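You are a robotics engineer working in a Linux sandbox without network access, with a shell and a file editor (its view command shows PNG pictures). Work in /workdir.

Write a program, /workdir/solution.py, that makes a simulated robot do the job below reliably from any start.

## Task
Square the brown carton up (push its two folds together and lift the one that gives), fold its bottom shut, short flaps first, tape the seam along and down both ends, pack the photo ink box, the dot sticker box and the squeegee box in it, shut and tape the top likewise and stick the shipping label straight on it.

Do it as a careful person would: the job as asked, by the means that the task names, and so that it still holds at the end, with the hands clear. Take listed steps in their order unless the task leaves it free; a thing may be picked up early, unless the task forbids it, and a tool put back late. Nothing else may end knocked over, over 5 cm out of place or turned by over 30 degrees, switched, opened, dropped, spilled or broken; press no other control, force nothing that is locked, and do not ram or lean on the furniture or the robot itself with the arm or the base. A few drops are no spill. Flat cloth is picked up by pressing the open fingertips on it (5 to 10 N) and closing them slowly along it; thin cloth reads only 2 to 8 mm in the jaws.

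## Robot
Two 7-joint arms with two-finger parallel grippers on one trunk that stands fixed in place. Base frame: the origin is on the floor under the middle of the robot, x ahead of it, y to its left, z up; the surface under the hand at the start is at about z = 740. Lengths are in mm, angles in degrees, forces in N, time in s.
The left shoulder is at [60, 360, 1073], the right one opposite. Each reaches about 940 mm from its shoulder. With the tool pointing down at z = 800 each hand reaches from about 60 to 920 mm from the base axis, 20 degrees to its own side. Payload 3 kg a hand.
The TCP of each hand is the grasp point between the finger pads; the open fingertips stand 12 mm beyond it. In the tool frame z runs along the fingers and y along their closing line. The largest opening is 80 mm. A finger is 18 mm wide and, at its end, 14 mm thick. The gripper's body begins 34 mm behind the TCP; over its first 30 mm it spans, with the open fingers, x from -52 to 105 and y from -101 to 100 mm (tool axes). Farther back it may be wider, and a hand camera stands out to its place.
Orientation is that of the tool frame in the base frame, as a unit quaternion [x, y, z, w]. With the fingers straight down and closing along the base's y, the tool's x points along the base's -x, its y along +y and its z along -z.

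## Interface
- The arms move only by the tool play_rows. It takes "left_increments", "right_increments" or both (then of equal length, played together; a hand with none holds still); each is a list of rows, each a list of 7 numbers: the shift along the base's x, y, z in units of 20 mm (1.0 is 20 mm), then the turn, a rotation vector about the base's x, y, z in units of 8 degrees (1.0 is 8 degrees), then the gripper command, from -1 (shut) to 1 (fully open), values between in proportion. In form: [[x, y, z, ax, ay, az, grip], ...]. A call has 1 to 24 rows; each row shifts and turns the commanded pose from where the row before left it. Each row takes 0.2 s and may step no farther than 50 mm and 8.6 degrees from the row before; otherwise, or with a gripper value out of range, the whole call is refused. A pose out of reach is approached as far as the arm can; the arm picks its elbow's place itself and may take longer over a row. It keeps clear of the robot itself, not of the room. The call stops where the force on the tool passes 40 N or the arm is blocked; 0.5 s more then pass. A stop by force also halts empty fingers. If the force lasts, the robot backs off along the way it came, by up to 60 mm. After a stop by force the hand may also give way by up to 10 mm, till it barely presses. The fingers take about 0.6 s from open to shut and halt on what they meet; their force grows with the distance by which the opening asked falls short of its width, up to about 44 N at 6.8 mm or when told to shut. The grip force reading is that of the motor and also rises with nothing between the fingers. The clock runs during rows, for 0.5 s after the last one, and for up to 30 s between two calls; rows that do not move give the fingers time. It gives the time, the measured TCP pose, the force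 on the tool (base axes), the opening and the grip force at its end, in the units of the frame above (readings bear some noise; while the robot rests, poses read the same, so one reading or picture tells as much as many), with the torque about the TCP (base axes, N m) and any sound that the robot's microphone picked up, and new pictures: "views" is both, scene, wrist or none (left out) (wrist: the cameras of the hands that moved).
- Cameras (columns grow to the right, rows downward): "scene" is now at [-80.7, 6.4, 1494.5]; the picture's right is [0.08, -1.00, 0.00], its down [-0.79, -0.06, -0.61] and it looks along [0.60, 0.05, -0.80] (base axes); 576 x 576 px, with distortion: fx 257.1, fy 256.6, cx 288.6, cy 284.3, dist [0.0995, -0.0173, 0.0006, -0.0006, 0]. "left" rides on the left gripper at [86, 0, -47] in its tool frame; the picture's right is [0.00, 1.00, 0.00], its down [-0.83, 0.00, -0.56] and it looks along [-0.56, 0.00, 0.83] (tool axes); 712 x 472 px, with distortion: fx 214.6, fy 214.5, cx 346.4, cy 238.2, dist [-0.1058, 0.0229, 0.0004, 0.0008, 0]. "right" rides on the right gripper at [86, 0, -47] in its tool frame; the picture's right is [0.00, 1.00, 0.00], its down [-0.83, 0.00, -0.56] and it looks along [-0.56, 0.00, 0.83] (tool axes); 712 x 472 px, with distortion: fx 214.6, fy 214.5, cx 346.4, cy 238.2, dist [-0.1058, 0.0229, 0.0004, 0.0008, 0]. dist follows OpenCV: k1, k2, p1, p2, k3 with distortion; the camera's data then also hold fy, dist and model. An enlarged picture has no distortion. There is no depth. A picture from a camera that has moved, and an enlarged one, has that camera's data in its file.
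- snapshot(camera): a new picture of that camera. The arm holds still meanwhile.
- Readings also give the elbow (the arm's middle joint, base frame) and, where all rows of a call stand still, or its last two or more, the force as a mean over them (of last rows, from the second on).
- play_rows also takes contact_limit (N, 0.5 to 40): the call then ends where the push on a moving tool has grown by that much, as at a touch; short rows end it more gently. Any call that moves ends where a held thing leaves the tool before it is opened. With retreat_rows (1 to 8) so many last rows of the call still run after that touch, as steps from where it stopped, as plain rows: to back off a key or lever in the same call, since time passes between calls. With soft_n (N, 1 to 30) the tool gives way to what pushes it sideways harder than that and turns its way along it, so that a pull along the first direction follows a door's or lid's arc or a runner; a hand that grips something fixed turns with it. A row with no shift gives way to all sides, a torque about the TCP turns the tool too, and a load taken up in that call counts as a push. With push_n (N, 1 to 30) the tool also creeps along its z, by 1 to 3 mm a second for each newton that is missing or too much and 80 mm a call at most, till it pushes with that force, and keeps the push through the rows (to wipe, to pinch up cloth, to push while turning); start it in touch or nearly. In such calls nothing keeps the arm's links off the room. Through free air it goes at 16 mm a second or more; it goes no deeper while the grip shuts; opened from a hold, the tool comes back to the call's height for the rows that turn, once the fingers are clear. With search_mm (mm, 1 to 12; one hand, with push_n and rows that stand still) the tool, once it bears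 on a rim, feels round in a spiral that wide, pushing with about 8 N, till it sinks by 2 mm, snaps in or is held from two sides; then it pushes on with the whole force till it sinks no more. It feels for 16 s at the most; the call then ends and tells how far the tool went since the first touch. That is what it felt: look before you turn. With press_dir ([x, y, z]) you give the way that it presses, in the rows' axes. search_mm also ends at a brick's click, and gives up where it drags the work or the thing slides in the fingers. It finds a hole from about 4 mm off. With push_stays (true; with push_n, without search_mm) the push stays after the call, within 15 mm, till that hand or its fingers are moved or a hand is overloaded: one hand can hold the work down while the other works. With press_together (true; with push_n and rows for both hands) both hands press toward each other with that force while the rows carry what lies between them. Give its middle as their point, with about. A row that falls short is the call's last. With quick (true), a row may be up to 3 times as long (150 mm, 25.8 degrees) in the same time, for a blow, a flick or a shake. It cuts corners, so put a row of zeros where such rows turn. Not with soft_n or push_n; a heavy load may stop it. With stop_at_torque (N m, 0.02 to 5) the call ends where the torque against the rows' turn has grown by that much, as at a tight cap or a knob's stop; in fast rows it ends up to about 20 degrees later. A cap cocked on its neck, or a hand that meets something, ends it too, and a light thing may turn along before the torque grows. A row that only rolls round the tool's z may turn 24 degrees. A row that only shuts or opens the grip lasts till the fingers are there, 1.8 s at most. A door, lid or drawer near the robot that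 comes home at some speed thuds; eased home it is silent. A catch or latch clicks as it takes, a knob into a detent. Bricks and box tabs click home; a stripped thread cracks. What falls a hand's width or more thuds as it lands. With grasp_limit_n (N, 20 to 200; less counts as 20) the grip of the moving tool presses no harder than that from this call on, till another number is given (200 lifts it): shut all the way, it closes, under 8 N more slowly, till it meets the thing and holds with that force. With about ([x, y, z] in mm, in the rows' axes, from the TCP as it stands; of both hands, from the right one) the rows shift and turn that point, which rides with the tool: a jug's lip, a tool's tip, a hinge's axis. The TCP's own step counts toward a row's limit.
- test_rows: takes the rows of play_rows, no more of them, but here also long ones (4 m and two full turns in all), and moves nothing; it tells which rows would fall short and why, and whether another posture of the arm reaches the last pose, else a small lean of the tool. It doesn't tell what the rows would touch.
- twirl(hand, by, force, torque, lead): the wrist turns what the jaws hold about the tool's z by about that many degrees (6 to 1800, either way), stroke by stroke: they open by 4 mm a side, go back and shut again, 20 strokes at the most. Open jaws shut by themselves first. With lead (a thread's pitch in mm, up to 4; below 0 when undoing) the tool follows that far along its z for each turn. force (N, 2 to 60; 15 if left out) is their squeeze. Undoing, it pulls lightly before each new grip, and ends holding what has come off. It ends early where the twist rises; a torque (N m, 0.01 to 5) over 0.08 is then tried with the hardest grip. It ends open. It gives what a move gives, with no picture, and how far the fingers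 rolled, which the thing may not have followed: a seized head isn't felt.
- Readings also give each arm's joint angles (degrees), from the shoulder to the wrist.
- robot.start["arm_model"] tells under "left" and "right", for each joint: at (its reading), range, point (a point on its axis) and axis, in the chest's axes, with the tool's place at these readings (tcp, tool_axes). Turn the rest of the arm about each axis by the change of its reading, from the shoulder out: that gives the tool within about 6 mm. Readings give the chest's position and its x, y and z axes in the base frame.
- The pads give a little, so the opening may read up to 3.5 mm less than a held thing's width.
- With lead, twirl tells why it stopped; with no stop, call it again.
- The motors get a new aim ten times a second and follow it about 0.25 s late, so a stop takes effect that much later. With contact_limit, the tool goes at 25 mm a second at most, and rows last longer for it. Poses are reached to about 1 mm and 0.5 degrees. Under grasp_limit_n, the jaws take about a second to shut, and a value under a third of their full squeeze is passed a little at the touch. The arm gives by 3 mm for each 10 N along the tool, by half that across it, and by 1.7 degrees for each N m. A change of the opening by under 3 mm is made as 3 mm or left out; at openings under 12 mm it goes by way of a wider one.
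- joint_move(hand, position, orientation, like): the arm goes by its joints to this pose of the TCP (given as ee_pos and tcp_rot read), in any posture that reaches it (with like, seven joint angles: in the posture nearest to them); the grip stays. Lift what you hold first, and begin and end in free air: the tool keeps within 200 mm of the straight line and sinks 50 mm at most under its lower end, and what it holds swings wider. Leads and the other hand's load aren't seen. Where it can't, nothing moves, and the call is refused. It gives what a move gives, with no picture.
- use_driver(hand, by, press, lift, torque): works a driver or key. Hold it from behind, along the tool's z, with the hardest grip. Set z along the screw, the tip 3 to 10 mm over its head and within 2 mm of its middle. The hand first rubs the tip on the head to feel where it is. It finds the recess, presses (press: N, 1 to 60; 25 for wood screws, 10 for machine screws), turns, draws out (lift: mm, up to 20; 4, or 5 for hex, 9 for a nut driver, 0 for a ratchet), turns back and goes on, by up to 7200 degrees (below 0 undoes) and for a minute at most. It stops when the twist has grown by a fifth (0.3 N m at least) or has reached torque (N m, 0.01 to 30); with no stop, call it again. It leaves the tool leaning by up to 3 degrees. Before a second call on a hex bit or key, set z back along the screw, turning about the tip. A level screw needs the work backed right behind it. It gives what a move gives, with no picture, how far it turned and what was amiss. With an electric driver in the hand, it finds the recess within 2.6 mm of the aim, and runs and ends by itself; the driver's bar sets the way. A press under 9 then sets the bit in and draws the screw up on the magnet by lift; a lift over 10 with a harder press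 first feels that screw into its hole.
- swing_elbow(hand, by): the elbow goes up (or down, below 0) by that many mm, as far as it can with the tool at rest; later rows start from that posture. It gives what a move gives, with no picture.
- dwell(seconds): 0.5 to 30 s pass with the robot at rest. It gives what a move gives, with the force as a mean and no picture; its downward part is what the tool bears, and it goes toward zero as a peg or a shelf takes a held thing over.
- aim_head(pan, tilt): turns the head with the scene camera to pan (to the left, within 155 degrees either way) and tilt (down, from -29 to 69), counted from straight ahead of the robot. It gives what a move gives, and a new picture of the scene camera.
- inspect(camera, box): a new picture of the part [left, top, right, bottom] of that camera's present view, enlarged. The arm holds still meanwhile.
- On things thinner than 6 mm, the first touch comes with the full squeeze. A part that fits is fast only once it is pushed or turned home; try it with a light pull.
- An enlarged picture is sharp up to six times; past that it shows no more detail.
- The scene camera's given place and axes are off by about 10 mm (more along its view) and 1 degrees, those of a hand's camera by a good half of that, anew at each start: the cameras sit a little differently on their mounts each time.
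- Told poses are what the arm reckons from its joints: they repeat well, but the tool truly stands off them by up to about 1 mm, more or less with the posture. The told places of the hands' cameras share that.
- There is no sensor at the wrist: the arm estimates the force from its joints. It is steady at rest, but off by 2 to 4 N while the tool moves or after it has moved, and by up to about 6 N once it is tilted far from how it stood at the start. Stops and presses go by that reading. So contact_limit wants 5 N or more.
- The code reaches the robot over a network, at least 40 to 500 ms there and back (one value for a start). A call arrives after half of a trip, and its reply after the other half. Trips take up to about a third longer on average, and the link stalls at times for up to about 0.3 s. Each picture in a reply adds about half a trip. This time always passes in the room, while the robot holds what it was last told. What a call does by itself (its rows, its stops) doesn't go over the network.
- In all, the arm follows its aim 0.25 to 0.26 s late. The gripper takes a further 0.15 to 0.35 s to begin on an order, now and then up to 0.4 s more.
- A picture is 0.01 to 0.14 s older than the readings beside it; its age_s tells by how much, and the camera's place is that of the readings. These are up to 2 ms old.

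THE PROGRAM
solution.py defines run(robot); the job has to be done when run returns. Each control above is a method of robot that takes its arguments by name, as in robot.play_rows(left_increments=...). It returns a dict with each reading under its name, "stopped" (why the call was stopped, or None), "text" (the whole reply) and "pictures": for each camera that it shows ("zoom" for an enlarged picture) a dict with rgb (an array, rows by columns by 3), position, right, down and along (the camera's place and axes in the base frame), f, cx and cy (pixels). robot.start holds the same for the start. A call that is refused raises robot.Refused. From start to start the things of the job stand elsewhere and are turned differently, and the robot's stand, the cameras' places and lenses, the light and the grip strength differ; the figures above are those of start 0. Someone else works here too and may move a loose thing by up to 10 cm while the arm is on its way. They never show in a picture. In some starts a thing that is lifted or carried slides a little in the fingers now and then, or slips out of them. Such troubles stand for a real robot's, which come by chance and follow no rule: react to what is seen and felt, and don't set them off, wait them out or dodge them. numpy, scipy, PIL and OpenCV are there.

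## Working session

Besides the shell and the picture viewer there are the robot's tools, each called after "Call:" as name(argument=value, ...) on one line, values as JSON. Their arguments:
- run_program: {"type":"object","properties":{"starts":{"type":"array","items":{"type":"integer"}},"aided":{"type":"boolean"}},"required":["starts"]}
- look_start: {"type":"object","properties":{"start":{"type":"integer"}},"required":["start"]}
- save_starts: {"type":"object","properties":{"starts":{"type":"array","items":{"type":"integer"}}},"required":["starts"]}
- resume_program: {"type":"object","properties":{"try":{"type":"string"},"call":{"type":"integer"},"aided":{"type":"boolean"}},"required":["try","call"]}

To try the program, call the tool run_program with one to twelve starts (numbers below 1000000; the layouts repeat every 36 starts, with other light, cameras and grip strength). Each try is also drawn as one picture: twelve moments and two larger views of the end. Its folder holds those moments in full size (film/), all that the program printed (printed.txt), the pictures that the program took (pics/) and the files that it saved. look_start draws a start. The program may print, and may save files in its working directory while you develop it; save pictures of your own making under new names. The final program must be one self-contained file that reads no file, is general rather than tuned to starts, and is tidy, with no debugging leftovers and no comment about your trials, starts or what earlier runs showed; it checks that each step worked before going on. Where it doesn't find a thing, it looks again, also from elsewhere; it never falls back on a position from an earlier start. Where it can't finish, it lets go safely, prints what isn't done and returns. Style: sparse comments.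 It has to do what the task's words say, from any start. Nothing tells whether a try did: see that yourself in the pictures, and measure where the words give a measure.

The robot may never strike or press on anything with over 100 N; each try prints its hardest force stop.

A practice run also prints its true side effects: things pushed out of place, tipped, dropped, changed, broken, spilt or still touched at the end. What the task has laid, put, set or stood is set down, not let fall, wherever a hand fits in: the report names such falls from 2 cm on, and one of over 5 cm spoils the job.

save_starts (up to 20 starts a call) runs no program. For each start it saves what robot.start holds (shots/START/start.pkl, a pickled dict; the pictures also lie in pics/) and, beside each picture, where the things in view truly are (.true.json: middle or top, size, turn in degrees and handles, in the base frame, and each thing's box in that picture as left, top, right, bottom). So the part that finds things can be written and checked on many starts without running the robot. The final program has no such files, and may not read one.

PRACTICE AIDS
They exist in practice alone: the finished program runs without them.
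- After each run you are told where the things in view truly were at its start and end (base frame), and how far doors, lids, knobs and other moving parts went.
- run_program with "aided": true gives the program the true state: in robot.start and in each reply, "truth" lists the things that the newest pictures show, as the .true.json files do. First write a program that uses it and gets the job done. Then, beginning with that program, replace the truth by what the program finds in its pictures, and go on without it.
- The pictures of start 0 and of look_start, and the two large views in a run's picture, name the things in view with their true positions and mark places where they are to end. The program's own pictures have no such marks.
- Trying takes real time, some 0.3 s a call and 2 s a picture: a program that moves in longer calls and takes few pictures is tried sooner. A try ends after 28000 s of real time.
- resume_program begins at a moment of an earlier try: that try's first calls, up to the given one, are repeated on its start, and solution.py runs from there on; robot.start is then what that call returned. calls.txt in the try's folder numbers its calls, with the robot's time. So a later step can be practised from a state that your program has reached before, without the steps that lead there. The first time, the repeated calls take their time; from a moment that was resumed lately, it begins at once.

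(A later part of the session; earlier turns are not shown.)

```bash
cd /workdir && cat src/35_sight.py
```

```text
# Against the table: log(red/green) and log(blue/green) at two ends of a line, the distance from it, and a range of log brightness.
COLOURS=dict(table=((0,0.005),(0.005,-0.02),0.06,(-1.6,0.5)),card=((0.25,-0.2),(0.35,-0.3),0.07,(-2.3,0.7)),
             tape=((0.44,-0.45),(0.6,-0.9),0.09,(-2.3,0.5)),orange=((0.55,-0.33),(0.76,-0.85),0.09,(-2,0.5)),
             red=((0.75,-0.02),(1.2,-0.1),0.22,(-2,0.5)),teal=((-0.13,0.08),(-0.9,0.12),0.08,(-2,0.7)),
             purple=((0.24,0.3),(0.55,0.8),0.12,(-2,0.5)),white=((0.1,0.08),(0.16,0.03),0.07,(0.1,2)),
             dark=((0.04,0.17),(0.11,0.08),0.07,(-3,-0.7)))
MOUNT_SPREAD=dict(scene=vec(10,10,15,1,1,1),left=vec(6,6,8,0.6,0.6,0.6),right=vec(6,6,8,0.6,0.6,0.6))

def tones(rgb):
    logs=np.log(cv2.GaussianBlur(rgb.astype(np.float32),(0,0),0.7)+4)
    return np.dstack([logs[...,0]-logs[...,1],logs[...,2]-logs[...,1],logs.mean(2)])

def table_tone(picture):
    """The tone of the green table top, the least red of the large surfaces, which gives a camera's colour cast."""
    rgb=cv2.blur(picture['rgb'],(5,5)); x=tones(rgb)[::3,::3][rgb[::3,::3].max(2)<235]; x=x[(x[:,0]>-0.4)&(x[:,1]<0.1)&(x[:,2]>4.1)]
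    tone=np.median(x[np.argsort(x[:,0])[:len(x)//30]],0)
    for _ in range(5): tone=np.median(x[norm(x[:,:2]-tone[:2])<0.04],0)
    return tone

class View:
    """An undistorted picture. The mount is the camera's shift and turn from its told place; bulk is balls that hide things."""
    def __init__(self,camera,picture,mount,tone,bulk):
        self.camera,self.mount=camera,mount; self.f,self.centre=picture['f'],vec(picture['cx'],picture['cy'])
        self.position,self.axes=vec(*picture['position']),np.column_stack([picture[k] for k in ('right','down','along')])
        self.rgb=picture['rgb'].astype(np.float32); self.size=np.array(self.rgb.shape[1::-1]); self.maps={}
        if 'dist' in picture:
            lens=[np.array([[self.f,0,picture['cx']],[0,fy,picture['cy']],[0,0,1]]) for fy in (picture['fy'],self.f)]
            self.rgb=cv2.undistort(self.rgb,lens[0],np.array(picture['dist']),None,lens[1])
        self.tones=tones(self.rgb)-tone; light=self.tones[::3,::3,2][norm(self.tones[::3,::3,:2])<0.04]
        if len(light)>1000: self.tones[...,2]-=np.percentile(light,60)
        self.tones[(self.rgb.max(2)>250)&(self.rgb.min(2)>200),:2]=COLOURS['white'][0]
        self.open=np.ones(self.size[::-1],np.float32)
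        for pixel,depth,radius in zip(*self.project(bulk[:,:3]),bulk[:,3]):
            if depth>radius+8: cv2.circle(self.open,pixel.astype(int).tolist(),int(self.f*radius/depth)+1,0,-1)
    def project(self,points,mount=None):
        mount=self.mount if mount is None else mount
        local=(points-self.position)@(self.axes@Rotation.from_rotvec(mount[3:],degrees=True).as_matrix())-mount[:3]
        return self.centre+self.f*local[...,:2]/np.maximum(local[...,2:],1),local[...,2]
    def ground(self,pixels):
        """The points of the table's plane that these pixels show."""
        axes=self.axes@Rotation.from_rotvec(self.mount[3:],degrees=True).as_matrix(); origin=self.position+axes@self.mount[:3]
        rays=np.c_[(pixels-self.centre)/self.f,np.ones(len(pixels))]@axes.T
        return origin+rays*(TABLE-origin[2])/np.minimum(rays[:,2:],-0.01)
    def colour(self,name):
        if name not in self.maps:
            a,b,radius,(low,high)=COLOURS[name]; x=self.tones[...,:2]-np.float32(a); line=np.float32(b)-np.float32(a); light=self.tones[...,2]
            x-=np.clip(x@line/(line@line),0,1)[...,None]*line
            self.maps[name]=np.clip(1.5-np.hypot(x[...,0],x[...,1])/radius,0,1)*(light>low)*(light<high)*self.open
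        return self.maps[name]
    def at(self,image,pixels):
        return cv2.remap(image,pixels.reshape(len(pixels),-1,2).astype(np.float32),None,cv2.INTER_LINEAR)
    def hulls(self,parts):
        """For each part before the camera: its colour, and the numbers (-1 where it is cut off) and pixels of the corners on its outline."""
        first=0
        for colour,corners in parts:
            depths=self.project(corners)[1]-20; front,behind=np.flatnonzero(depths>0),np.flatnonzero(depths<=0)
            if len(front):
                cuts=[corners[i]+(corners[j]-corners[i])*depths[i]/(depths[i]-depths[j]) for i in front for j in behind]
                pixels=self.project(np.vstack([corners[front]]+cuts))[0]; hull=cv2.convexHull(pixels.astype(np.float32),returnPoints=False)[:,0]
                if len(hull)>2: yield colour,np.r_[first+front,np.full(len(cuts),-1)][hull],pixels[hull]
            first+=len(corners)
    def cover(self,hulls):
        mask=np.zeros(self.size[::-1],np.uint8)
        for _,_,pixels in hulls: cv2.fillConvexPoly(mask,np.round(pixels*8).astype(np.int32),1,shift=3)
        return mask
    def edges(self,parts,reach):
        """Seeks the edges of the parts within reach of their outline.

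        Each row holds two corners, the share between them, the outward normal, the edge's offset in mm,
        how clear it is, mm to the pixel, and whether the picture belies the outline there."""
        hulls=list(self.hulls(parts)); corners=np.vstack([c for _,c in parts]); found=[np.zeros((0,9))]
        for colour in sorted({hull[0] for hull in hulls}):
            rows,walls=[],[]
            for _,numbers,pixels in (hull for hull in hulls if hull[0]==colour):
                sides=np.roll(pixels,-1,0)-pixels; normals=sides[:,::-1]*(1,-1)/norm(sides)[:,None]; walls.append((normals,(normals*pixels).sum(1)))
                for i,j,side,normal in zip(numbers,np.roll(numbers,-1),sides,normals):
                    n=int(min(norm(side),norm(corners[i]-corners[j]))/5+0.5)*(min(i,j)>=0); rows+=[(i,j,(k+0.5)/n,*normal) for k in range(n)]
            if not rows: continue
            rows=np.array(rows); pixels,depths=self.project(between(corners,rows)); scale=depths/self.f
            across=pixels[:,None]+rows[:,None,3:]*(np.maximum(3,2.5/scale)[:,None]*(-1,1,0.07))[...,None]
            covered=np.any([(across@normals.T<levels).all(2) for normals,levels in walls],0)
            keep=(covered==(True,False,False)).all(1)&(self.at(self.open,across)>0.99).all(1)
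            if not keep.any(): continue
            rows,pixels,scale,across=rows[keep],pixels[keep],scale[keep],across[keep]
            span=np.clip(reach/scale,2,45); offsets=np.arange(-int(span.max())-4,int(span.max())+5)
            line=pixels[:,None]+rows[:,None,3:]*offsets[:,None]; own=self.at(self.colour(colour),line); beyond=self.at(self.colour('table'),line)
            if colour in PAINT.values(): own=np.maximum(own,0.6*self.at(self.colour('white'),line))
            if colour in ('white','red'): beyond=self.at(self.open,line)-own
            rgb=self.at(self.rgb,line); slope=norm(rgb[:,2:]-rgb[:,:-2])[:,2:-2]; offsets=offsets[3:-3]
            clear=(own[:,:-6]+own[:,1:-5])*(beyond[:,5:-1]+beyond[:,6:])/4
            merit=(clear*np.sqrt(slope)*np.maximum(0,1-(offsets/(span[:,None]+1))**2)**0.5)[:,1:-1]; best=merit.argmax(1)+1; n=np.arange(len(rows))
            a,b,c=(slope[n,best+k] for k in (-1,0,1)); offset=offsets[best]+np.clip((c-a)/(2*np.maximum(2*b-a-c,0.1*b+1e-6)),-1,1)
            belied=(self.at(self.colour('table'),np.stack([across[:,0],2*across[:,0]-pixels],1))>0.6).all(1)
            found.append(np.column_stack([rows,offset*scale,clear[n,best]*(clear[n,best]>0.25)*(merit.max(1)>0),scale,belied]))
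        return np.vstack(found)

def between(corners,rows):
    a,b=(corners[...,rows[:,k].astype(int),:] for k in (0,1))
    return a+(b-a)*rows[:,2:3]

class Match:
    """How many outline points agree with the pictures, how many are belied, and how unsure the place and turn stay."""
    def __init__(self,thing,points,agree,belied,unsure):
        self.thing,self.agree,self.belied,self.unsure=thing,agree,belied,unsure
        self.value=agree-2*belied; self.wrong=belied>6+0.15*agree
        self.sure=not self.wrong and agree>=max(20,points/5) and unsure[:3].max()<1.5

def fit(things,views,reaches,mounts=()):
    """Shifts the things, and these mounts, till outlines lie on edges."""
    spreads=[thing.SPREAD for thing in things]+[MOUNT_SPREAD[camera] for camera in mounts]
    ends=np.cumsum([len(s) for s in spreads]); slots=[slice(end-len(s),end) for end,s in zip(ends,spreads)]; spread=np.concatenate(spreads)
    total=np.r_[np.zeros(ends[len(things)-1]),np.ravel([mounts[camera] for camera in mounts])]/spread
    for reach in reaches:
        slopes,edges=[],[]
        for thing,slot in zip(things,slots):
            parts=thing.parts(); shapes=[parts]
            for by in np.diag(thing.SPREAD)/100: other=thing.like(); other.vary(by); shapes.append(other.parts())
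            shapes=np.array([np.vstack([c for _,c in shape]) for shape in shapes])
            for view in views:
                rows=view.edges(parts,reach); points=between(shapes,rows); pixels=view.project(points)[0]; J=np.zeros((len(rows),len(spread),2))
                J[:,slot]=(pixels[1:]-pixels[0]).transpose(1,0,2)
                for camera,place in zip(mounts,slots[len(things):]):
                    if camera==view.camera: J[:,place]=np.stack([view.project(points[0],view.mount+by)[0]-pixels[0] for by in np.diag(spread[place])/100],1)
                slopes.append(100*(J*rows[:,None,3:5]).sum(2)*rows[:,7:8]); edges.append(rows)
        J=np.vstack(slopes); offset,clear,scale,belied=np.vstack(edges)[:,5:].T; noise=np.hypot(0.8,0.8*scale); change=0*total
        for width in (reach,reach/2,reach/4,reach/4):
            weight=clear/noise**2/(1+((offset-J@change)/np.maximum(width,noise))**2)**2
            hessian=J.T@(J*weight[:,None])+np.eye(len(spread)); change=np.linalg.solve(hessian,J.T@(weight*offset)-total)
        total+=change
        for thing,slot in zip(things,slots): thing.vary((change*spread)[slot])
        for camera,slot in zip(mounts,slots[len(things):]): mounts[camera]+=(change*spread)[slot]
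    agree=(clear>0)&(abs(offset-J@change)<1.5*noise)
    return Match(things[0],len(agree),agree.sum(),(belied*~agree).sum(),np.sqrt(np.diag(np.linalg.inv(hessian)))*spread)

def scan(thing,views,places,yaws):
    """Copies of the thing at those places and turns that cover most of its colours and least of the table, best first."""
    parts=thing.like(middle=thing.middle*Z,yaw=0).parts(); random=np.random.default_rng(0)
    core=shell((-15,-15,0),(15,15,1),20)+Z*(parts[0][1][:,2].mean()-TABLE)
    signs=sum(view.at(view.colour(colour),view.project(places[:,None]+core)[0]).sum(1) for view in views for colour in {c for c,_ in parts})
    places=places[np.argsort(-signs)[:min(max((signs>0).sum(),1),700)]]; scores=np.zeros((len(yaws),len(places)))
    for colour in {colour for colour,_ in parts}:
        group=[corners for c,corners in parts if c==colour]; points=[]
        for corners in group:
            n=36//len(group)+2; points.append(0.1*corners.mean(0)+0.9*between(corners,np.c_[random.integers(len(corners),size=(n,2)),random.random(n)]))
        for view in views:
            merit=view.colour(colour)-view.colour('table')
            for score,yaw in zip(scores,yaws): score+=view.at(merit,view.project(places[:,None]*(1,1,0)+np.vstack(points)@spin(yaw).T)[0]).mean(1)
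    found=[]
    for i in np.argsort(-scores,None)[:300]:
        other=thing.like(middle=places[i%len(places)],yaw=yaws[i//len(places)])
        if len(found)<4 and not any(norm(other.middle-x.middle)<20 and abs(wrap(other.yaw-x.yaw,thing.PERIOD))<25 for x in found): found.append(other)
    return found

def flap_angles(carton,views):
    """The angles at which the flaps cover most card and least else; those known so far, where nothing clearly speaks against them."""
    found=carton.flaps.copy()
    for i in range(2*(found[2:].max()>45),4):
        n=1+i*len(carton.plates())//4; angles=np.r_[found[i],-70:91:10]; scores=np.zeros(len(angles))
        shapes=[carton.like(flaps=np.where(np.arange(4)==i,angle,found)).parts() for angle in angles]
        for view in views:
            merit=(view.colour('card')+0.3*view.colour('tape')-view.colour('table')-0.3*view.open)*(1-view.cover(view.hulls(shapes[0][:n]+shapes[0][n+1:])))
            scores+=[(view.project(shape[n][1].mean(0))[1]/view.f)**2*merit[view.cover(view.hulls(shape[n:n+1]))>0].sum() for shape in shapes]
        found[i]=angles[(scores-5*abs(angles-angles[0])-500*(angles!=angles[0])).argmax()]
    return found

def refine(thing,views,reach):
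    match=fit([thing.like()],views,(reach,reach/2,reach/4,3))
    if isinstance(thing,Carton) and thing.stance!='lying' and match.agree>20:
        flaps=flap_angles(match.thing,views)
        if any(flaps!=match.thing.flaps):
            other=fit([match.thing.like(flaps=flaps)],views,(8,4,3))
            if other.value>match.value+15: return other
    return match

def search(thing,views,places,yaws): return max((refine(other,views,16) for other in scan(thing,views,places,yaws)),key=lambda match:match.value)

def locate(thing,views):
    """The best match at the thing's last place or, if that is in doubt, round it."""
    match=refine(thing,views,12)
    if match.sure: return match
    places=thing.middle+np.array([(x,y,0) for x in range(-120,121,10) for y in range(-120,121,10)])
    other=search(thing,views,places,thing.yaw+np.arange(-36,37,9))
    return other if other.sure and other.value>match.value else match

def table_corner(view):
    """The table's nearest corner and the direction of the edge that runs from it to the right."""
    green=cv2.morphologyEx((view.colour('table')>0.5).astype(np.uint8),cv2.MORPH_OPEN,np.ones((3,3)))
    _,patches,sizes,_=cv2.connectedComponentsWithStats(green); green*=sizes[patches,cv2.CC_STAT_AREA]>green.sum()/50
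    points=view.ground(np.argwhere(green)[:,::-1]); expect(len(points)>500,'the table is not in view')
    points=points[norm(points-points[norm(points).argmin()])<620]
    yaw=wrap(cv2.minAreaRect(points[:,:2].astype(np.float32))[2]+45,90)-45
    return on_table(spin(yaw)@(np.percentile(points@spin(yaw),0.3,0)-(0,10,0))),yaw

def shares(views,points,normal,test):
    """For each view that sees most of these points of a surface, the share of them whose tone passes the test."""
    for view in views:
        pixels,depths=view.project(points); seen=(view.at(view.open,pixels)[:,0]>0.99)&(depths>50)
        if seen.mean()>0.6 and unit(view.position-points.mean(0))@normal>0.25: yield test(view.at(view.tones,pixels)[seen,0]).mean()

def area_within(view,colour,corners):
    """Square mm of a colour that show within an outline."""
    return (view.colour(colour)*view.cover(view.hulls([(colour,corners)]))).sum()*(view.project(corners.mean(0))[1]/view.f)**2

class Eye:
    """Takes pictures, and knows each camera's colour cast and how it sits on its mount."""
    def __init__(self,bot):
        self.bot=bot; self.mounts={camera:np.zeros(6) for camera in MOUNT_SPREAD}; self.tones={}
        self.head=self.view('scene',bot.last['pictures']['scene'])
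    def view(self,camera,picture):
        bot=self.bot
        if camera not in self.tones: self.tones[camera]=table_tone(picture)
        arms=[np.c_[bot.balls(h)[:15],Arm.RADII[:15]] for h in HANDS]; hands=[np.pad(hand_points(bot.pose(h)),((0,0),(0,1)),constant_values=8) for h in HANDS]
        return View(camera,picture,self.mounts[camera],self.tones[camera],np.vstack(arms+hands))
    def snapshot(self,camera): return self.view(camera,self.bot.robot.snapshot(camera=camera)['pictures'][camera])
    def zoom(self,point,half):
        pixel,depth=self.head.project(point); half=np.clip(half*self.head.f/max(depth,1),30,200); pixel=np.clip(pixel,half,self.head.size-half)
        return self.view('scene',self.bot.robot.inspect(camera='scene',box=np.r_[pixel-half,pixel+half].astype(int).tolist())['pictures']['zoom'])
    def views(self,thing,margin=110):
        corners=np.vstack([c for _,c in thing.parts()]); low,high=corners.min(0),corners.max(0)
        return [self.zoom((low+high)/2,norm(high-low)/2+margin)]+[self.snapshot(h) for h in HANDS]
    def calibrate(self,cartons,views):
        """Fits the mounts on the flat carton, from the best of these guesses at its place."""
        results=[]
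        for carton in cartons:
            for mount in self.mounts.values(): mount[:]=0
            results.append((fit([carton],views,(40,30,20,10,5),self.mounts),copy.deepcopy(self.mounts)))
        match,mounts=max(results,key=lambda result:result[0].value)
        for camera,mount in mounts.items(): self.mounts[camera][:]=mount
        return match
```

```bash
cd /workdir && cat src/40_job.py src/50_tape.py
```

```text
class Job:
    """The steps of the job, and what is known of the table and the things on it."""
    def __init__(self,robot):
        self.bot=Bot(robot); self.eye=Eye(self.bot)
        self.corner=self.along=self.back=self.carton=self.goal=self.gun=self.gun_home=self.grip=self.held=None
        self.views=[]; self.blocks={}; self.packed={}; self.troubles=0; self.taped=set()
    def place(self,along,back): return self.corner+self.along*along+self.back*back
    def area(self,step): return np.array([self.place(along,back) for along in range(20,900,step) for back in range(20,490,step)])
    def outward(self,spot): return bearing(spot-self.bot.arm['left'].points[1])
    def find_table(self,view):
        """Finds the table, and with it the wall and the leaflets that stand before the wall."""
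        self.corner,yaw=table_corner(view); self.along,self.back=heading(yaw),heading(yaw+90)
        slope=self.back*sin(20)+Z*cos(20); face=np.cross(self.along,slope)
        self.bot.room=[Box(self.place(0,900)+Z*600,np.column_stack([self.along,self.back,Z]),(2000,200,900)),
                       Box(self.place(850,485)+slope*140-face*100,np.column_stack([self.along,slope,face]),(700,140,100))]
    @property
    def ceiling(self): return max(self.carton.ceiling,TABLE+LABEL_HEIGHT+50) if self.carton else TABLE+210
    def others(self,but=None): return [b.box() for b in self.blocks.values() if b is not but]+self.gun.boxes()
    def choose(self,wish,carton_at,steps_of,overhang=15,turns=(0,),passing=()):
        """The carton nearest to a wished place that the hands can work on, clear of everything else and of passing hands."""
        best=None; things=self.others()
        shifts=sorted(itertools.product(range(-120,46,15),range(-60,46,15),turns),key=lambda s:norm(vec(*s)*(1,1,3)))
        for shift in shifts:
            value=-norm(vec(*shift)*(1,1,3))/15
            if best and value<=best[0]: break
            k=carton_at(self.place(*np.add(wish,shift[:2]))); k.yaw+=shift[2]; steps=steps_of(k); foot=k.outline()
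            value+=min(0,self.bot.spare(steps)-25)+min(0,((foot-self.corner)@self.back).min()+overhang)
            if best and value<=best[0]: continue
            low=[pose for step in steps for pose in step.values() if pose[0][2]<TABLE+200]
            gap=min([box.distance(foot).min() for box in things]+[clearance(low,things),clearance(passing,k.plates())])
            value+=min(0,gap-12)*0.7
            if not best or value>best[0]: best=value,k
        return best[1]
    def taping_place(self,stance,flaps=(0,0,0,0)):
        def steps(k):
            work=long_steps(k)+tape_steps(k,Gun.GRIP)
            if stance=='upright': return work+[clamp_hands(k.middle+Z*70,k.yaw,180,-46,-30)]
            return work+[pinch_hands(k.like(skew=a)) for a in (90,133)]+[short_hands(k,-25,58),clamp_hands(k.middle+Z*100,k.yaw,0,46,-20)]
        return self.choose((340,165),lambda spot:Carton(spot,self.outward(spot)-19,stance,90,flaps),steps)
    def packing_place(self):
        def steps(k): return [flare_hands(k,long,a) for long in (0,1) for a in (-8,90,118)]+[short_hands(k,-98,20),clamp_hands(k.middle+Z*85,k.yaw,180,-36,-20)]
        return self.choose((410,120),lambda spot:Carton(spot,self.outward(spot)-5,'upright',90),steps,turns=(0,-8))

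    def tour(self):
        """Views of the work area: first with the hands aside, then from each hand's camera in two places."""
        bot,eye=self.bot,self.eye; bot.ready([ASIDE],self.ceiling)
        yield [eye.zoom(self.place(300,220),400),eye.zoom(self.place(720,240),280)]+[eye.snapshot(h) for h in HANDS]
        for h,along,angles in (('left',200,(-80,-60,-100)),('left',300,(5,-15,25)),('right',330,(95,75,115)),('right',480,(10,30,-10))):
            distance=max(330,self.ceiling-TABLE+80)
            poses=(camera_hand(self.place(along,back),heading(angle),20,distance) for back in (170,230,110) for angle in angles)
            plan,pose=bot.best((([{**ASIDE,h:pose}],pose) for pose in poses),self.ceiling)
            if plan.score>3:
                bot.enter(plan); bot.go({h:pose})
                yield [eye.snapshot(h)]
    def survey(self):
        """Finds the table and the things, and from them how the cameras sit."""
        self.carton=None; self.find_table(self.eye.head); views=sum(self.tour(),[]); area=self.area(12)
        match=self.eye.calibrate(scan(Carton(self.corner,0),views[:1],area,bearing(self.along)+np.arange(-90,90,6)),views)
        expect(match.sure,'the carton is not in view'); things=[match.thing]
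        for thing in [Block(name,self.corner,0) for name in ITEMS]+[Feeder('label feeder',self.corner,0),Gun(self.corner,0)]:
            match=search(thing,views,area,np.arange(0,thing.PERIOD,12))
            expect(match.sure,f'the {thing.name} is not in view'); things.append(match.thing)
        fit(things,views,(5,3,3),self.eye.mounts); self.find_table(views[0])
        self.carton,*blocks,self.gun=things; self.blocks={block.name:block for block in blocks}
    def seek(self,shapes,views):
        """The thing in whichever of these shapes it is now, anywhere on the table; None if the views don't tell."""
        match=max((refine(shape,views,12) for shape in shapes),key=lambda match:match.value)
        if not match.sure:
            match=max((search(shape,views,self.area(12),shape.yaw+shape.PERIOD*np.linspace(-0.5,0.5,31)) for shape in shapes),key=lambda match:match.value)
        return match.thing if match.sure else None
    def stays(self,thing):
        """Looks at a thing, and tells whether it is about where it was. Where the arms hide it, nothing changes."""
        was=thing.like(); self.views=self.eye.views(thing); match=locate(thing,self.views)
        expect(not match.wrong,f'the {thing.name} is not where it should be')
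        if match.sure: vars(thing).update(vars(match.thing))
        return thing.near(was)
    look=stays
    def hover(self,thing,steps_of,later_of=lambda:None):
        """Brings the hands to the first step of their work on a thing, looking on the way; anew if it has moved meanwhile."""
        for _ in range(4):
            self.bot.approach(steps_of(),self.ceiling,later_of())
            if self.stays(thing):
                self.bot.go(steps_of()[0])
                if thing is self.carton and thing.skew>10 or self.stays(thing): return
        raise Trouble(f'the {thing.name} does not stay in its place')
    def close_in(self,step):
        expect(not self.bot.go(step,step=15,contact_limit=12),'something is in the way of the fingers')

    def drag(self):
        """Draws the flat carton to a clear place."""
        k=self.carton; bot=self.bot
        def steps(c): return [fold_hands(c,2,-12)]+[fold_hands(c,a) for a in (40,55,70,80,92)]+[fold_hands(c,30,0,30,True)]
        goal=self.goal=self.choose((360,130),lambda spot:Carton(spot,bearing(self.along)),steps,50,(0,-6,-12))
        if k.near(goal): return
        self.hover(k,lambda:[drag_hands(k,50),drag_hands(k,20),drag_hands(goal,20)])
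        bot.go(drag_hands(k,20),step=8); bot.go(drag_hands(goal,20),step=15,swing=3); bot.go(drag_hands(goal,90))
        k.middle,k.yaw=goal.middle,goal.yaw; self.look(k)
        expect(k.near(goal,25,8),'the flat carton did not come along')

    def open_up(self):
        """Pushes the two folds together and lifts the right one, at first by little so that it gives before the whole carton tilts."""
        k=self.carton; bot=self.bot; self.goal=k.like(middle=k.middle-k.left*80,skew=41); z=(0,0.8,-0.6,1.4)[self.troubles%4]
        self.hover(k,lambda:[fold_hands(k,2,-12,25)]+[fold_hands(k,a) for a in (2,40,70,92)]+[fold_hands(k,30,0,30,True)])
        bot.settle(fold_hands(k,2,-12,4),step=10); bot.go(fold_hands(k,2,-4,z),step=4); slack=bot.squeeze(k.left); bot.go(fold_hands(k,2,4,z),step=3)
        lift=[fold_hands(k,a,s,z) for a,s in zip((2,3,4,5,6,6,6,6,6,6,6,6),(4,4,4,5,5,6,7,8,9,10,10,10))]
        lift+=[fold_hands(k,a) for a in (7,8,9,10.5,12,14,16,18,20,22.5,25,28,31,33,33)]
        bot.play(lift)
        if bot.squeeze(k.left)-slack>15:
            bot.play(lift[::-1]); bot.go(fold_hands(k,2,-12,1),step=6); raise Trouble('the fold did not give')
        bot.play([fold_hands(k,a) for a in 33+59*ease(15)])
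        bot.play(right_only(fold_hands(k,a,0,lag=True)['right'] for a in 92-62*ease(10)))
        bot.go(dict(left=(bot.aim['left'][0]+k.left*40+Z*120,lean(-k.left,10),50),right=shifted(bot.aim['right'],Z*30-k.left*3)))
        k.middle,k.skew=k.middle-k.left*80,41; self.look(k)
        expect(k.skew>25,'the carton stayed flat')

    def stand(self):
        """Takes the carton by its upper bottom flap and stands it bottom up."""
        k=self.carton; bot=self.bot
        goal=self.goal=self.choose((375,150),lambda spot:k.like(middle=spot,stance='inverted',skew=k.skew+6),lambda c:[pinch_hands(c),pinch_hands(c,34,55,55)],0)
        def path():
            rise=150*sin(k.skew)+7; grasp=k.middle-k.left*75*cos(k.skew)-k.far*102+Z*rise,frame(k.far,k.left),60
            hang=goal.middle+goal.far*(rise/2+6)+Z*228,spin(goal.yaw-k.yaw)@turn(k.left,90)@grasp[1],0
            return right_only([shifted(grasp,Z*10-k.far*70),grasp,shifted(grasp,Z*120,0),shifted(hang,Z*44),hang])
        self.hover(k,lambda:[dict(path()[0],left=ASIDE['left'])]+path()[1:]); steps=path()
        bot.go(steps[1],step=20); bot.grip('right',0)
        expect(0.8<bot.width('right')<8,'the flap is not in the fingers')
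        bot.go(steps[2],step=30); bot.go(steps[3]); bot.go(steps[4],step=12,contact_limit=12)
        bot.grip('right',50); bot.go(dict(right=shifted(bot.aim['right'],Z*90)))
        self.carton=goal; self.look(goal)

    def square(self):
        """Pinches both long flaps, carries the carton to the taping place and shears it past square, so that it springs back square."""
        k=self.carton; bot=self.bot; goal=self.goal=self.taping_place('inverted')
        def sheared(skew,*args): return pinch_hands(goal.like(skew=skew),*args)
        def partway(x): return k.like(middle=k.middle+(goal.middle-k.middle)*x,yaw=k.yaw+(goal.yaw-k.yaw)*x,skew=k.skew+(92-k.skew)*x)
        self.hover(k,lambda:[pinch_hands(k,34,55,55),pinch_hands(k),sheared(92),sheared(135),sheared(92,40,60,100)])
        bot.go(pinch_hands(k,34,0,55),step=25); bot.go(pinch_hands(k,12,0,55)); bot.go(pinch_hands(k,12),step=10); bot.go(pinch_hands(k),hold=1)
        expect(all(0.8<bot.width(h)<8 for h in HANDS),'a flap is not in the fingers')
        bot.play([pinch_hands(partway(x),0,4*min(1,4*x,4-4*x)) for x in ease(14)])
        bot.play([sheared(a) for a in 92+43*ease(9)]); bot.play([sheared(a) for a in 135-43*ease(9)])
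        bot.go(sheared(92,40)); bot.go(sheared(92,40,60,100))
        self.carton=goal; self.look(goal)
        expect(abs(goal.skew-90)<7,'the carton is not square')

    def fold_short(self):
        """Folds both short flaps at once and past flat, so that they stay low."""
        k=self.carton; bot=self.bot
        arc=[(-25,58),(-16,58),(-4,56),(8,52),(20,45),(30,35),(36,22),(38,8),(36,-4),(32,-13),(28,-19),(25,-22)]
        if k.flaps[:2].min()<-8: arc=[(-98,20),(-86,20),(-76,30),(-61,44),(-43,53)]+arc
        back=[(25,-15),(25,0),(25,20),(20,50),(10,90),(0,110)]
        self.hover(k,lambda:[short_hands(k,*p) for p in arc[::3]+back[-1:]])
        bot.play([short_hands(k,*p) for p in arc[1:]]); bot.play([short_hands(k,*p) for p in back])
        k.flaps[:2]=65; self.look(k)
        expect(k.flaps[:2].min()>40,'a short flap still stands')

    def fold_long(self):
        """The right hand holds the short flaps flush for the far flap, then folds the near one. The left ends holding both."""
        k=self.carton; bot=self.bot; far,near=long_arc(k.flaps[2]),long_arc(k.flaps[3])
        self.hover(k,lambda:long_steps(k),lambda:tape_steps(k,Gun.GRIP))
        if k.flaps[2:].max()<20: bot.go(dict(right=hold_hand(k,-21)),step=25)
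        bot.play([dict(left=far_hand(k,*p)) for p in far[1:]])
        bot.go(dict(left=far_hand(k,38,-6),right=hold_hand(k,100)))
        bot.go(dict(right=near_hand(k,near[0][0]+5,95))); k.flaps[:3]=90; self.look(k)
        bot.go(dict(right=near_hand(k,*near[0])))
        bot.play(right_only(near_hand(k,*p) for p in near[1:]+[(38,-3)]))
        k.flaps[3]=90; self.look(k)
        bot.go(dict(left=shifted(far_hand(k,38,33),0,70))); bot.go(dict(left=straddle_hand(k,33))); bot.go(dict(left=straddle_hand(k,-6)),step=15)
        bot.go(dict(right=shifted(near_hand(k,60,150),-k.left*80))); self.look(k)
        expect(k.flaps[2:].min()>75,'a long flap is not down')

    def gun_holds(self,*guns):
        """Paths for sliding the gun by the end of its handle through these places, the roomiest first."""
        found=[]
        for along,tilt,roll in itertools.product((-30,-42),(25,35,45),(0,-8,-15,-22)):
            how=along,tilt,False,roll,29-roll/3; holds=[gun.grasp(*how) for gun in guns]; spare=self.bot.spare(right_only(holds))
            if spare>6 and hand_points(holds[0])[:,2].min()>TABLE+5: found.append((min(spare,25)+roll/2+along/4,how))
        return [how for _,how in sorted(found,reverse=True)]
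    def move_gun(self,goal):
        gun=self.gun; bot=self.bot; holds=self.gun_holds(gun,goal); expect(holds,'the tape gun is out of reach')
        def path():
            a,b=gun.grasp(*holds[0]),goal.grasp(*holds[0])
            return right_only([shifted(a,-60*a[1][:,2]),a,shifted(b,0,0),shifted(b,-60*b[1][:,2])])
        self.hover(gun,path); steps=path(); self.gun_home=self.gun_home or gun.like()
        self.close_in(steps[1]); bot.grip('right',0); expect(bot.width('right')>15,'the handle is not in the fingers')
        bot.go(steps[2],step=12); bot.grip('right',60); bot.go(steps[3])
        gun.middle,gun.yaw=goal.middle,goal.yaw; self.look(gun)
    def take_gun(self):
        bot=self.bot; gun=self.gun; self.look(gun)
        if bot.arm['right'].spare(gun.grasp())<12:
            nearer=(gun.like(middle=gun.middle-(self.along*0.5+self.back*0.87)*pull) for pull in range(10,400,10))
            self.move_gun(next(g for g in nearer if bot.arm['right'].spare(g.grasp())>25))
        def path():
            grasp=gun.grasp(); back=heading(gun.yaw)
            return right_only([shifted(grasp,Z*60-back*15),shifted(grasp,Z*30),grasp,shifted(grasp,Z*30,0),shifted(grasp,Z*280-back*120,0)])
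        self.hover(gun,path); steps=path(); self.gun_home=self.gun_home or gun.like()
        bot.go(steps[1]); self.close_in(steps[2]); bot.grip('right',0)
        expect(19<bot.width('right')<26,'the handle is not in the fingers')
        self.hold_gun(Gun.GRIP); bot.go(steps[3],step=4); bot.go(steps[4],step=30)
    def hold_gun(self,grip):
        self.grip=grip
        self.bot.arm['right'].load=(np.array([Gun.ROLL,Gun.ROLLER])-grip[0])@grip[1] if grip else Arm.EMPTY
    def look_at_grip(self):
        held=HeldGun(self.bot.pose('right'),self.grip); views=self.eye.views(held,40)
        match=max((refine(held,views,reach) for reach in (12,30)),key=lambda match:match.value)
        expect(not match.wrong,'the tape gun has turned in the fingers')
        if match.sure: self.hold_gun(match.thing.grip)
    def roll(self,*keys):
        """Rolls through keys of (run, pitch, press, pry, drag)."""
        poses=[]
        for a,b in zip(keys,keys[1:]):
            n=int(max(abs(b[0]-a[0])/(3.5 if 108<abs(a[0]+b[0])/2<129 else 9),abs(b[1]-a[1])/5))+1
            poses+=[roller_hand(self.carton,self.grip,*(vec(*a)+(vec(*b)-a)*i/n)) for i in range(1,n+1)]
        self.bot.play(right_only(poses))
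    def tape(self):
        """One strip: up the right end, along the seam and down the left end, where it is torn off."""
        bot=self.bot; k=self.carton
        def gun(*where): return dict(right=gun_hand(k,self.grip,*where))
        bot.ready(tape_steps(k,self.grip),self.ceiling)
        self.look_at_grip()
        pry=np.interp(bot.last['right_grip_force'],(22,36),(5,0))
        bot.go(gun(-150,20,92)); bot.go(gun(-135,-55,92),hold=2); hanging=bot.force('right')[2]
        self.roll((-181,92,-6,0,0),(-180,92,0,0,0),(-179.5,92,3,0,0),(-179,92,6,0,0),(-179,92,6,0.4*pry,1),(-179,92,6,0.8*pry,2),(-128.5,92,6,1.1*pry,2))
        self.roll((-128.5,92,6,1.1*pry),(-118,87,6,pry),(-108.5,80,11,0.8*pry),(-100,80,15,0.5*pry))
        for _ in range(4):
            lack=15-(bot.force('right')[2]-hanging)
            if abs(lack)<3: break
            self.grip=self.grip[0]+vec(0.25*lack,0,0),self.grip[1]; bot.go(dict(right=roller_hand(k,self.grip,-100,80,15,0.5*pry)),hold=2)
        self.roll((-100,80,15,0.5*pry),(-40,80,15,0))
        bot.go(dict(left=straddle_hand(k,25))); bot.go(dict(left=beside_hand(k,20))); bot.go(dict(left=beside_hand(k,-8)),step=8)
        self.roll((-40,80,15),(60,79,15),(100,77,14),(108.5,76,11))
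        corner=[(119,9,75),(124,9,73),(130,11,68),(135,13,60),(137,11,52),(137,8,44),(137,5,36),(136,1,29),(133,-2,24),(128,-3,24),(124,-3,24),(120,-3,24),(117,-3,24),(115,-3,24,-0.5*pry)]
        bot.play([gun(*p) for p in corner])
        self.roll((134,24,8,-0.6*pry),(143,24,8,-0.9*pry),(180,24,8,-1.1*pry))
        for where in ((140,-45,32),(195,-10,55),(170,70,75),(0,90,85)): bot.go(gun(*where),swing=6)
        bot.go(dict(left=beside_hand(k,25))); bot.go(dict(left=shifted(beside_hand(k,100),k.left*130)))
    def park_gun(self):
        bot=self.bot; axes=spin(self.gun.yaw)
        rest=self.gun.middle+Z*29+axes@self.grip[0],axes@self.grip[1],0; over=shifted(rest,Z*110-axes[:,0]*40)
        bot.ready(right_only([shifted(rest,Z*250-axes[:,0]*120),over,rest]),self.ceiling)
        bot.go(dict(right=over)); bot.go(dict(right=shifted(rest,Z*40)),step=25); bot.go(dict(right=rest),step=8,contact_limit=8)
        bot.grip('right',60); self.hold_gun(None); bot.go(dict(right=shifted(over,0,60)))
    def check_tape(self):
        k=self.carton
        self.bot.ready([both(lambda h:camera_hand(k.at(108*SIDE[h],0,-30),-k.left*SIDE[h],50,230))],self.ceiling)
        self.look(k)
        stretches=[([k.at(along,across) for along in range(first,first+61,10) for across in (-10,10)],Z) for first in (-98,-30,38)]
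        stretches+=[([k.at(108.5*end,across,-down) for down in range(8,45,6) for across in (-10,10)],k.left*end) for end in (-1,1)]
        self.taped.remove(k.stance)
        for points,normal in stretches:
            expect(max(shares(self.views,np.array(points),normal,lambda tone:tone[:,0]-tone[:,1]>0.78),default=1)>0.75,'the tape does not cover the seam and both ends')
        self.taped.add(k.stance)
    def return_gun(self):
        gun,home=self.gun,self.gun_home; self.look(gun)
        if gun.near(home,15,8): return
        goals=(home.like(middle=home.middle+(gun.middle-home.middle)*x) for x in np.linspace(0,1,11))
        self.move_gun(next((goal for goal in goals if self.gun_holds(gun,goal)),home))
        expect(gun.near(home,45,25),'the tape gun is not back in its place')
```

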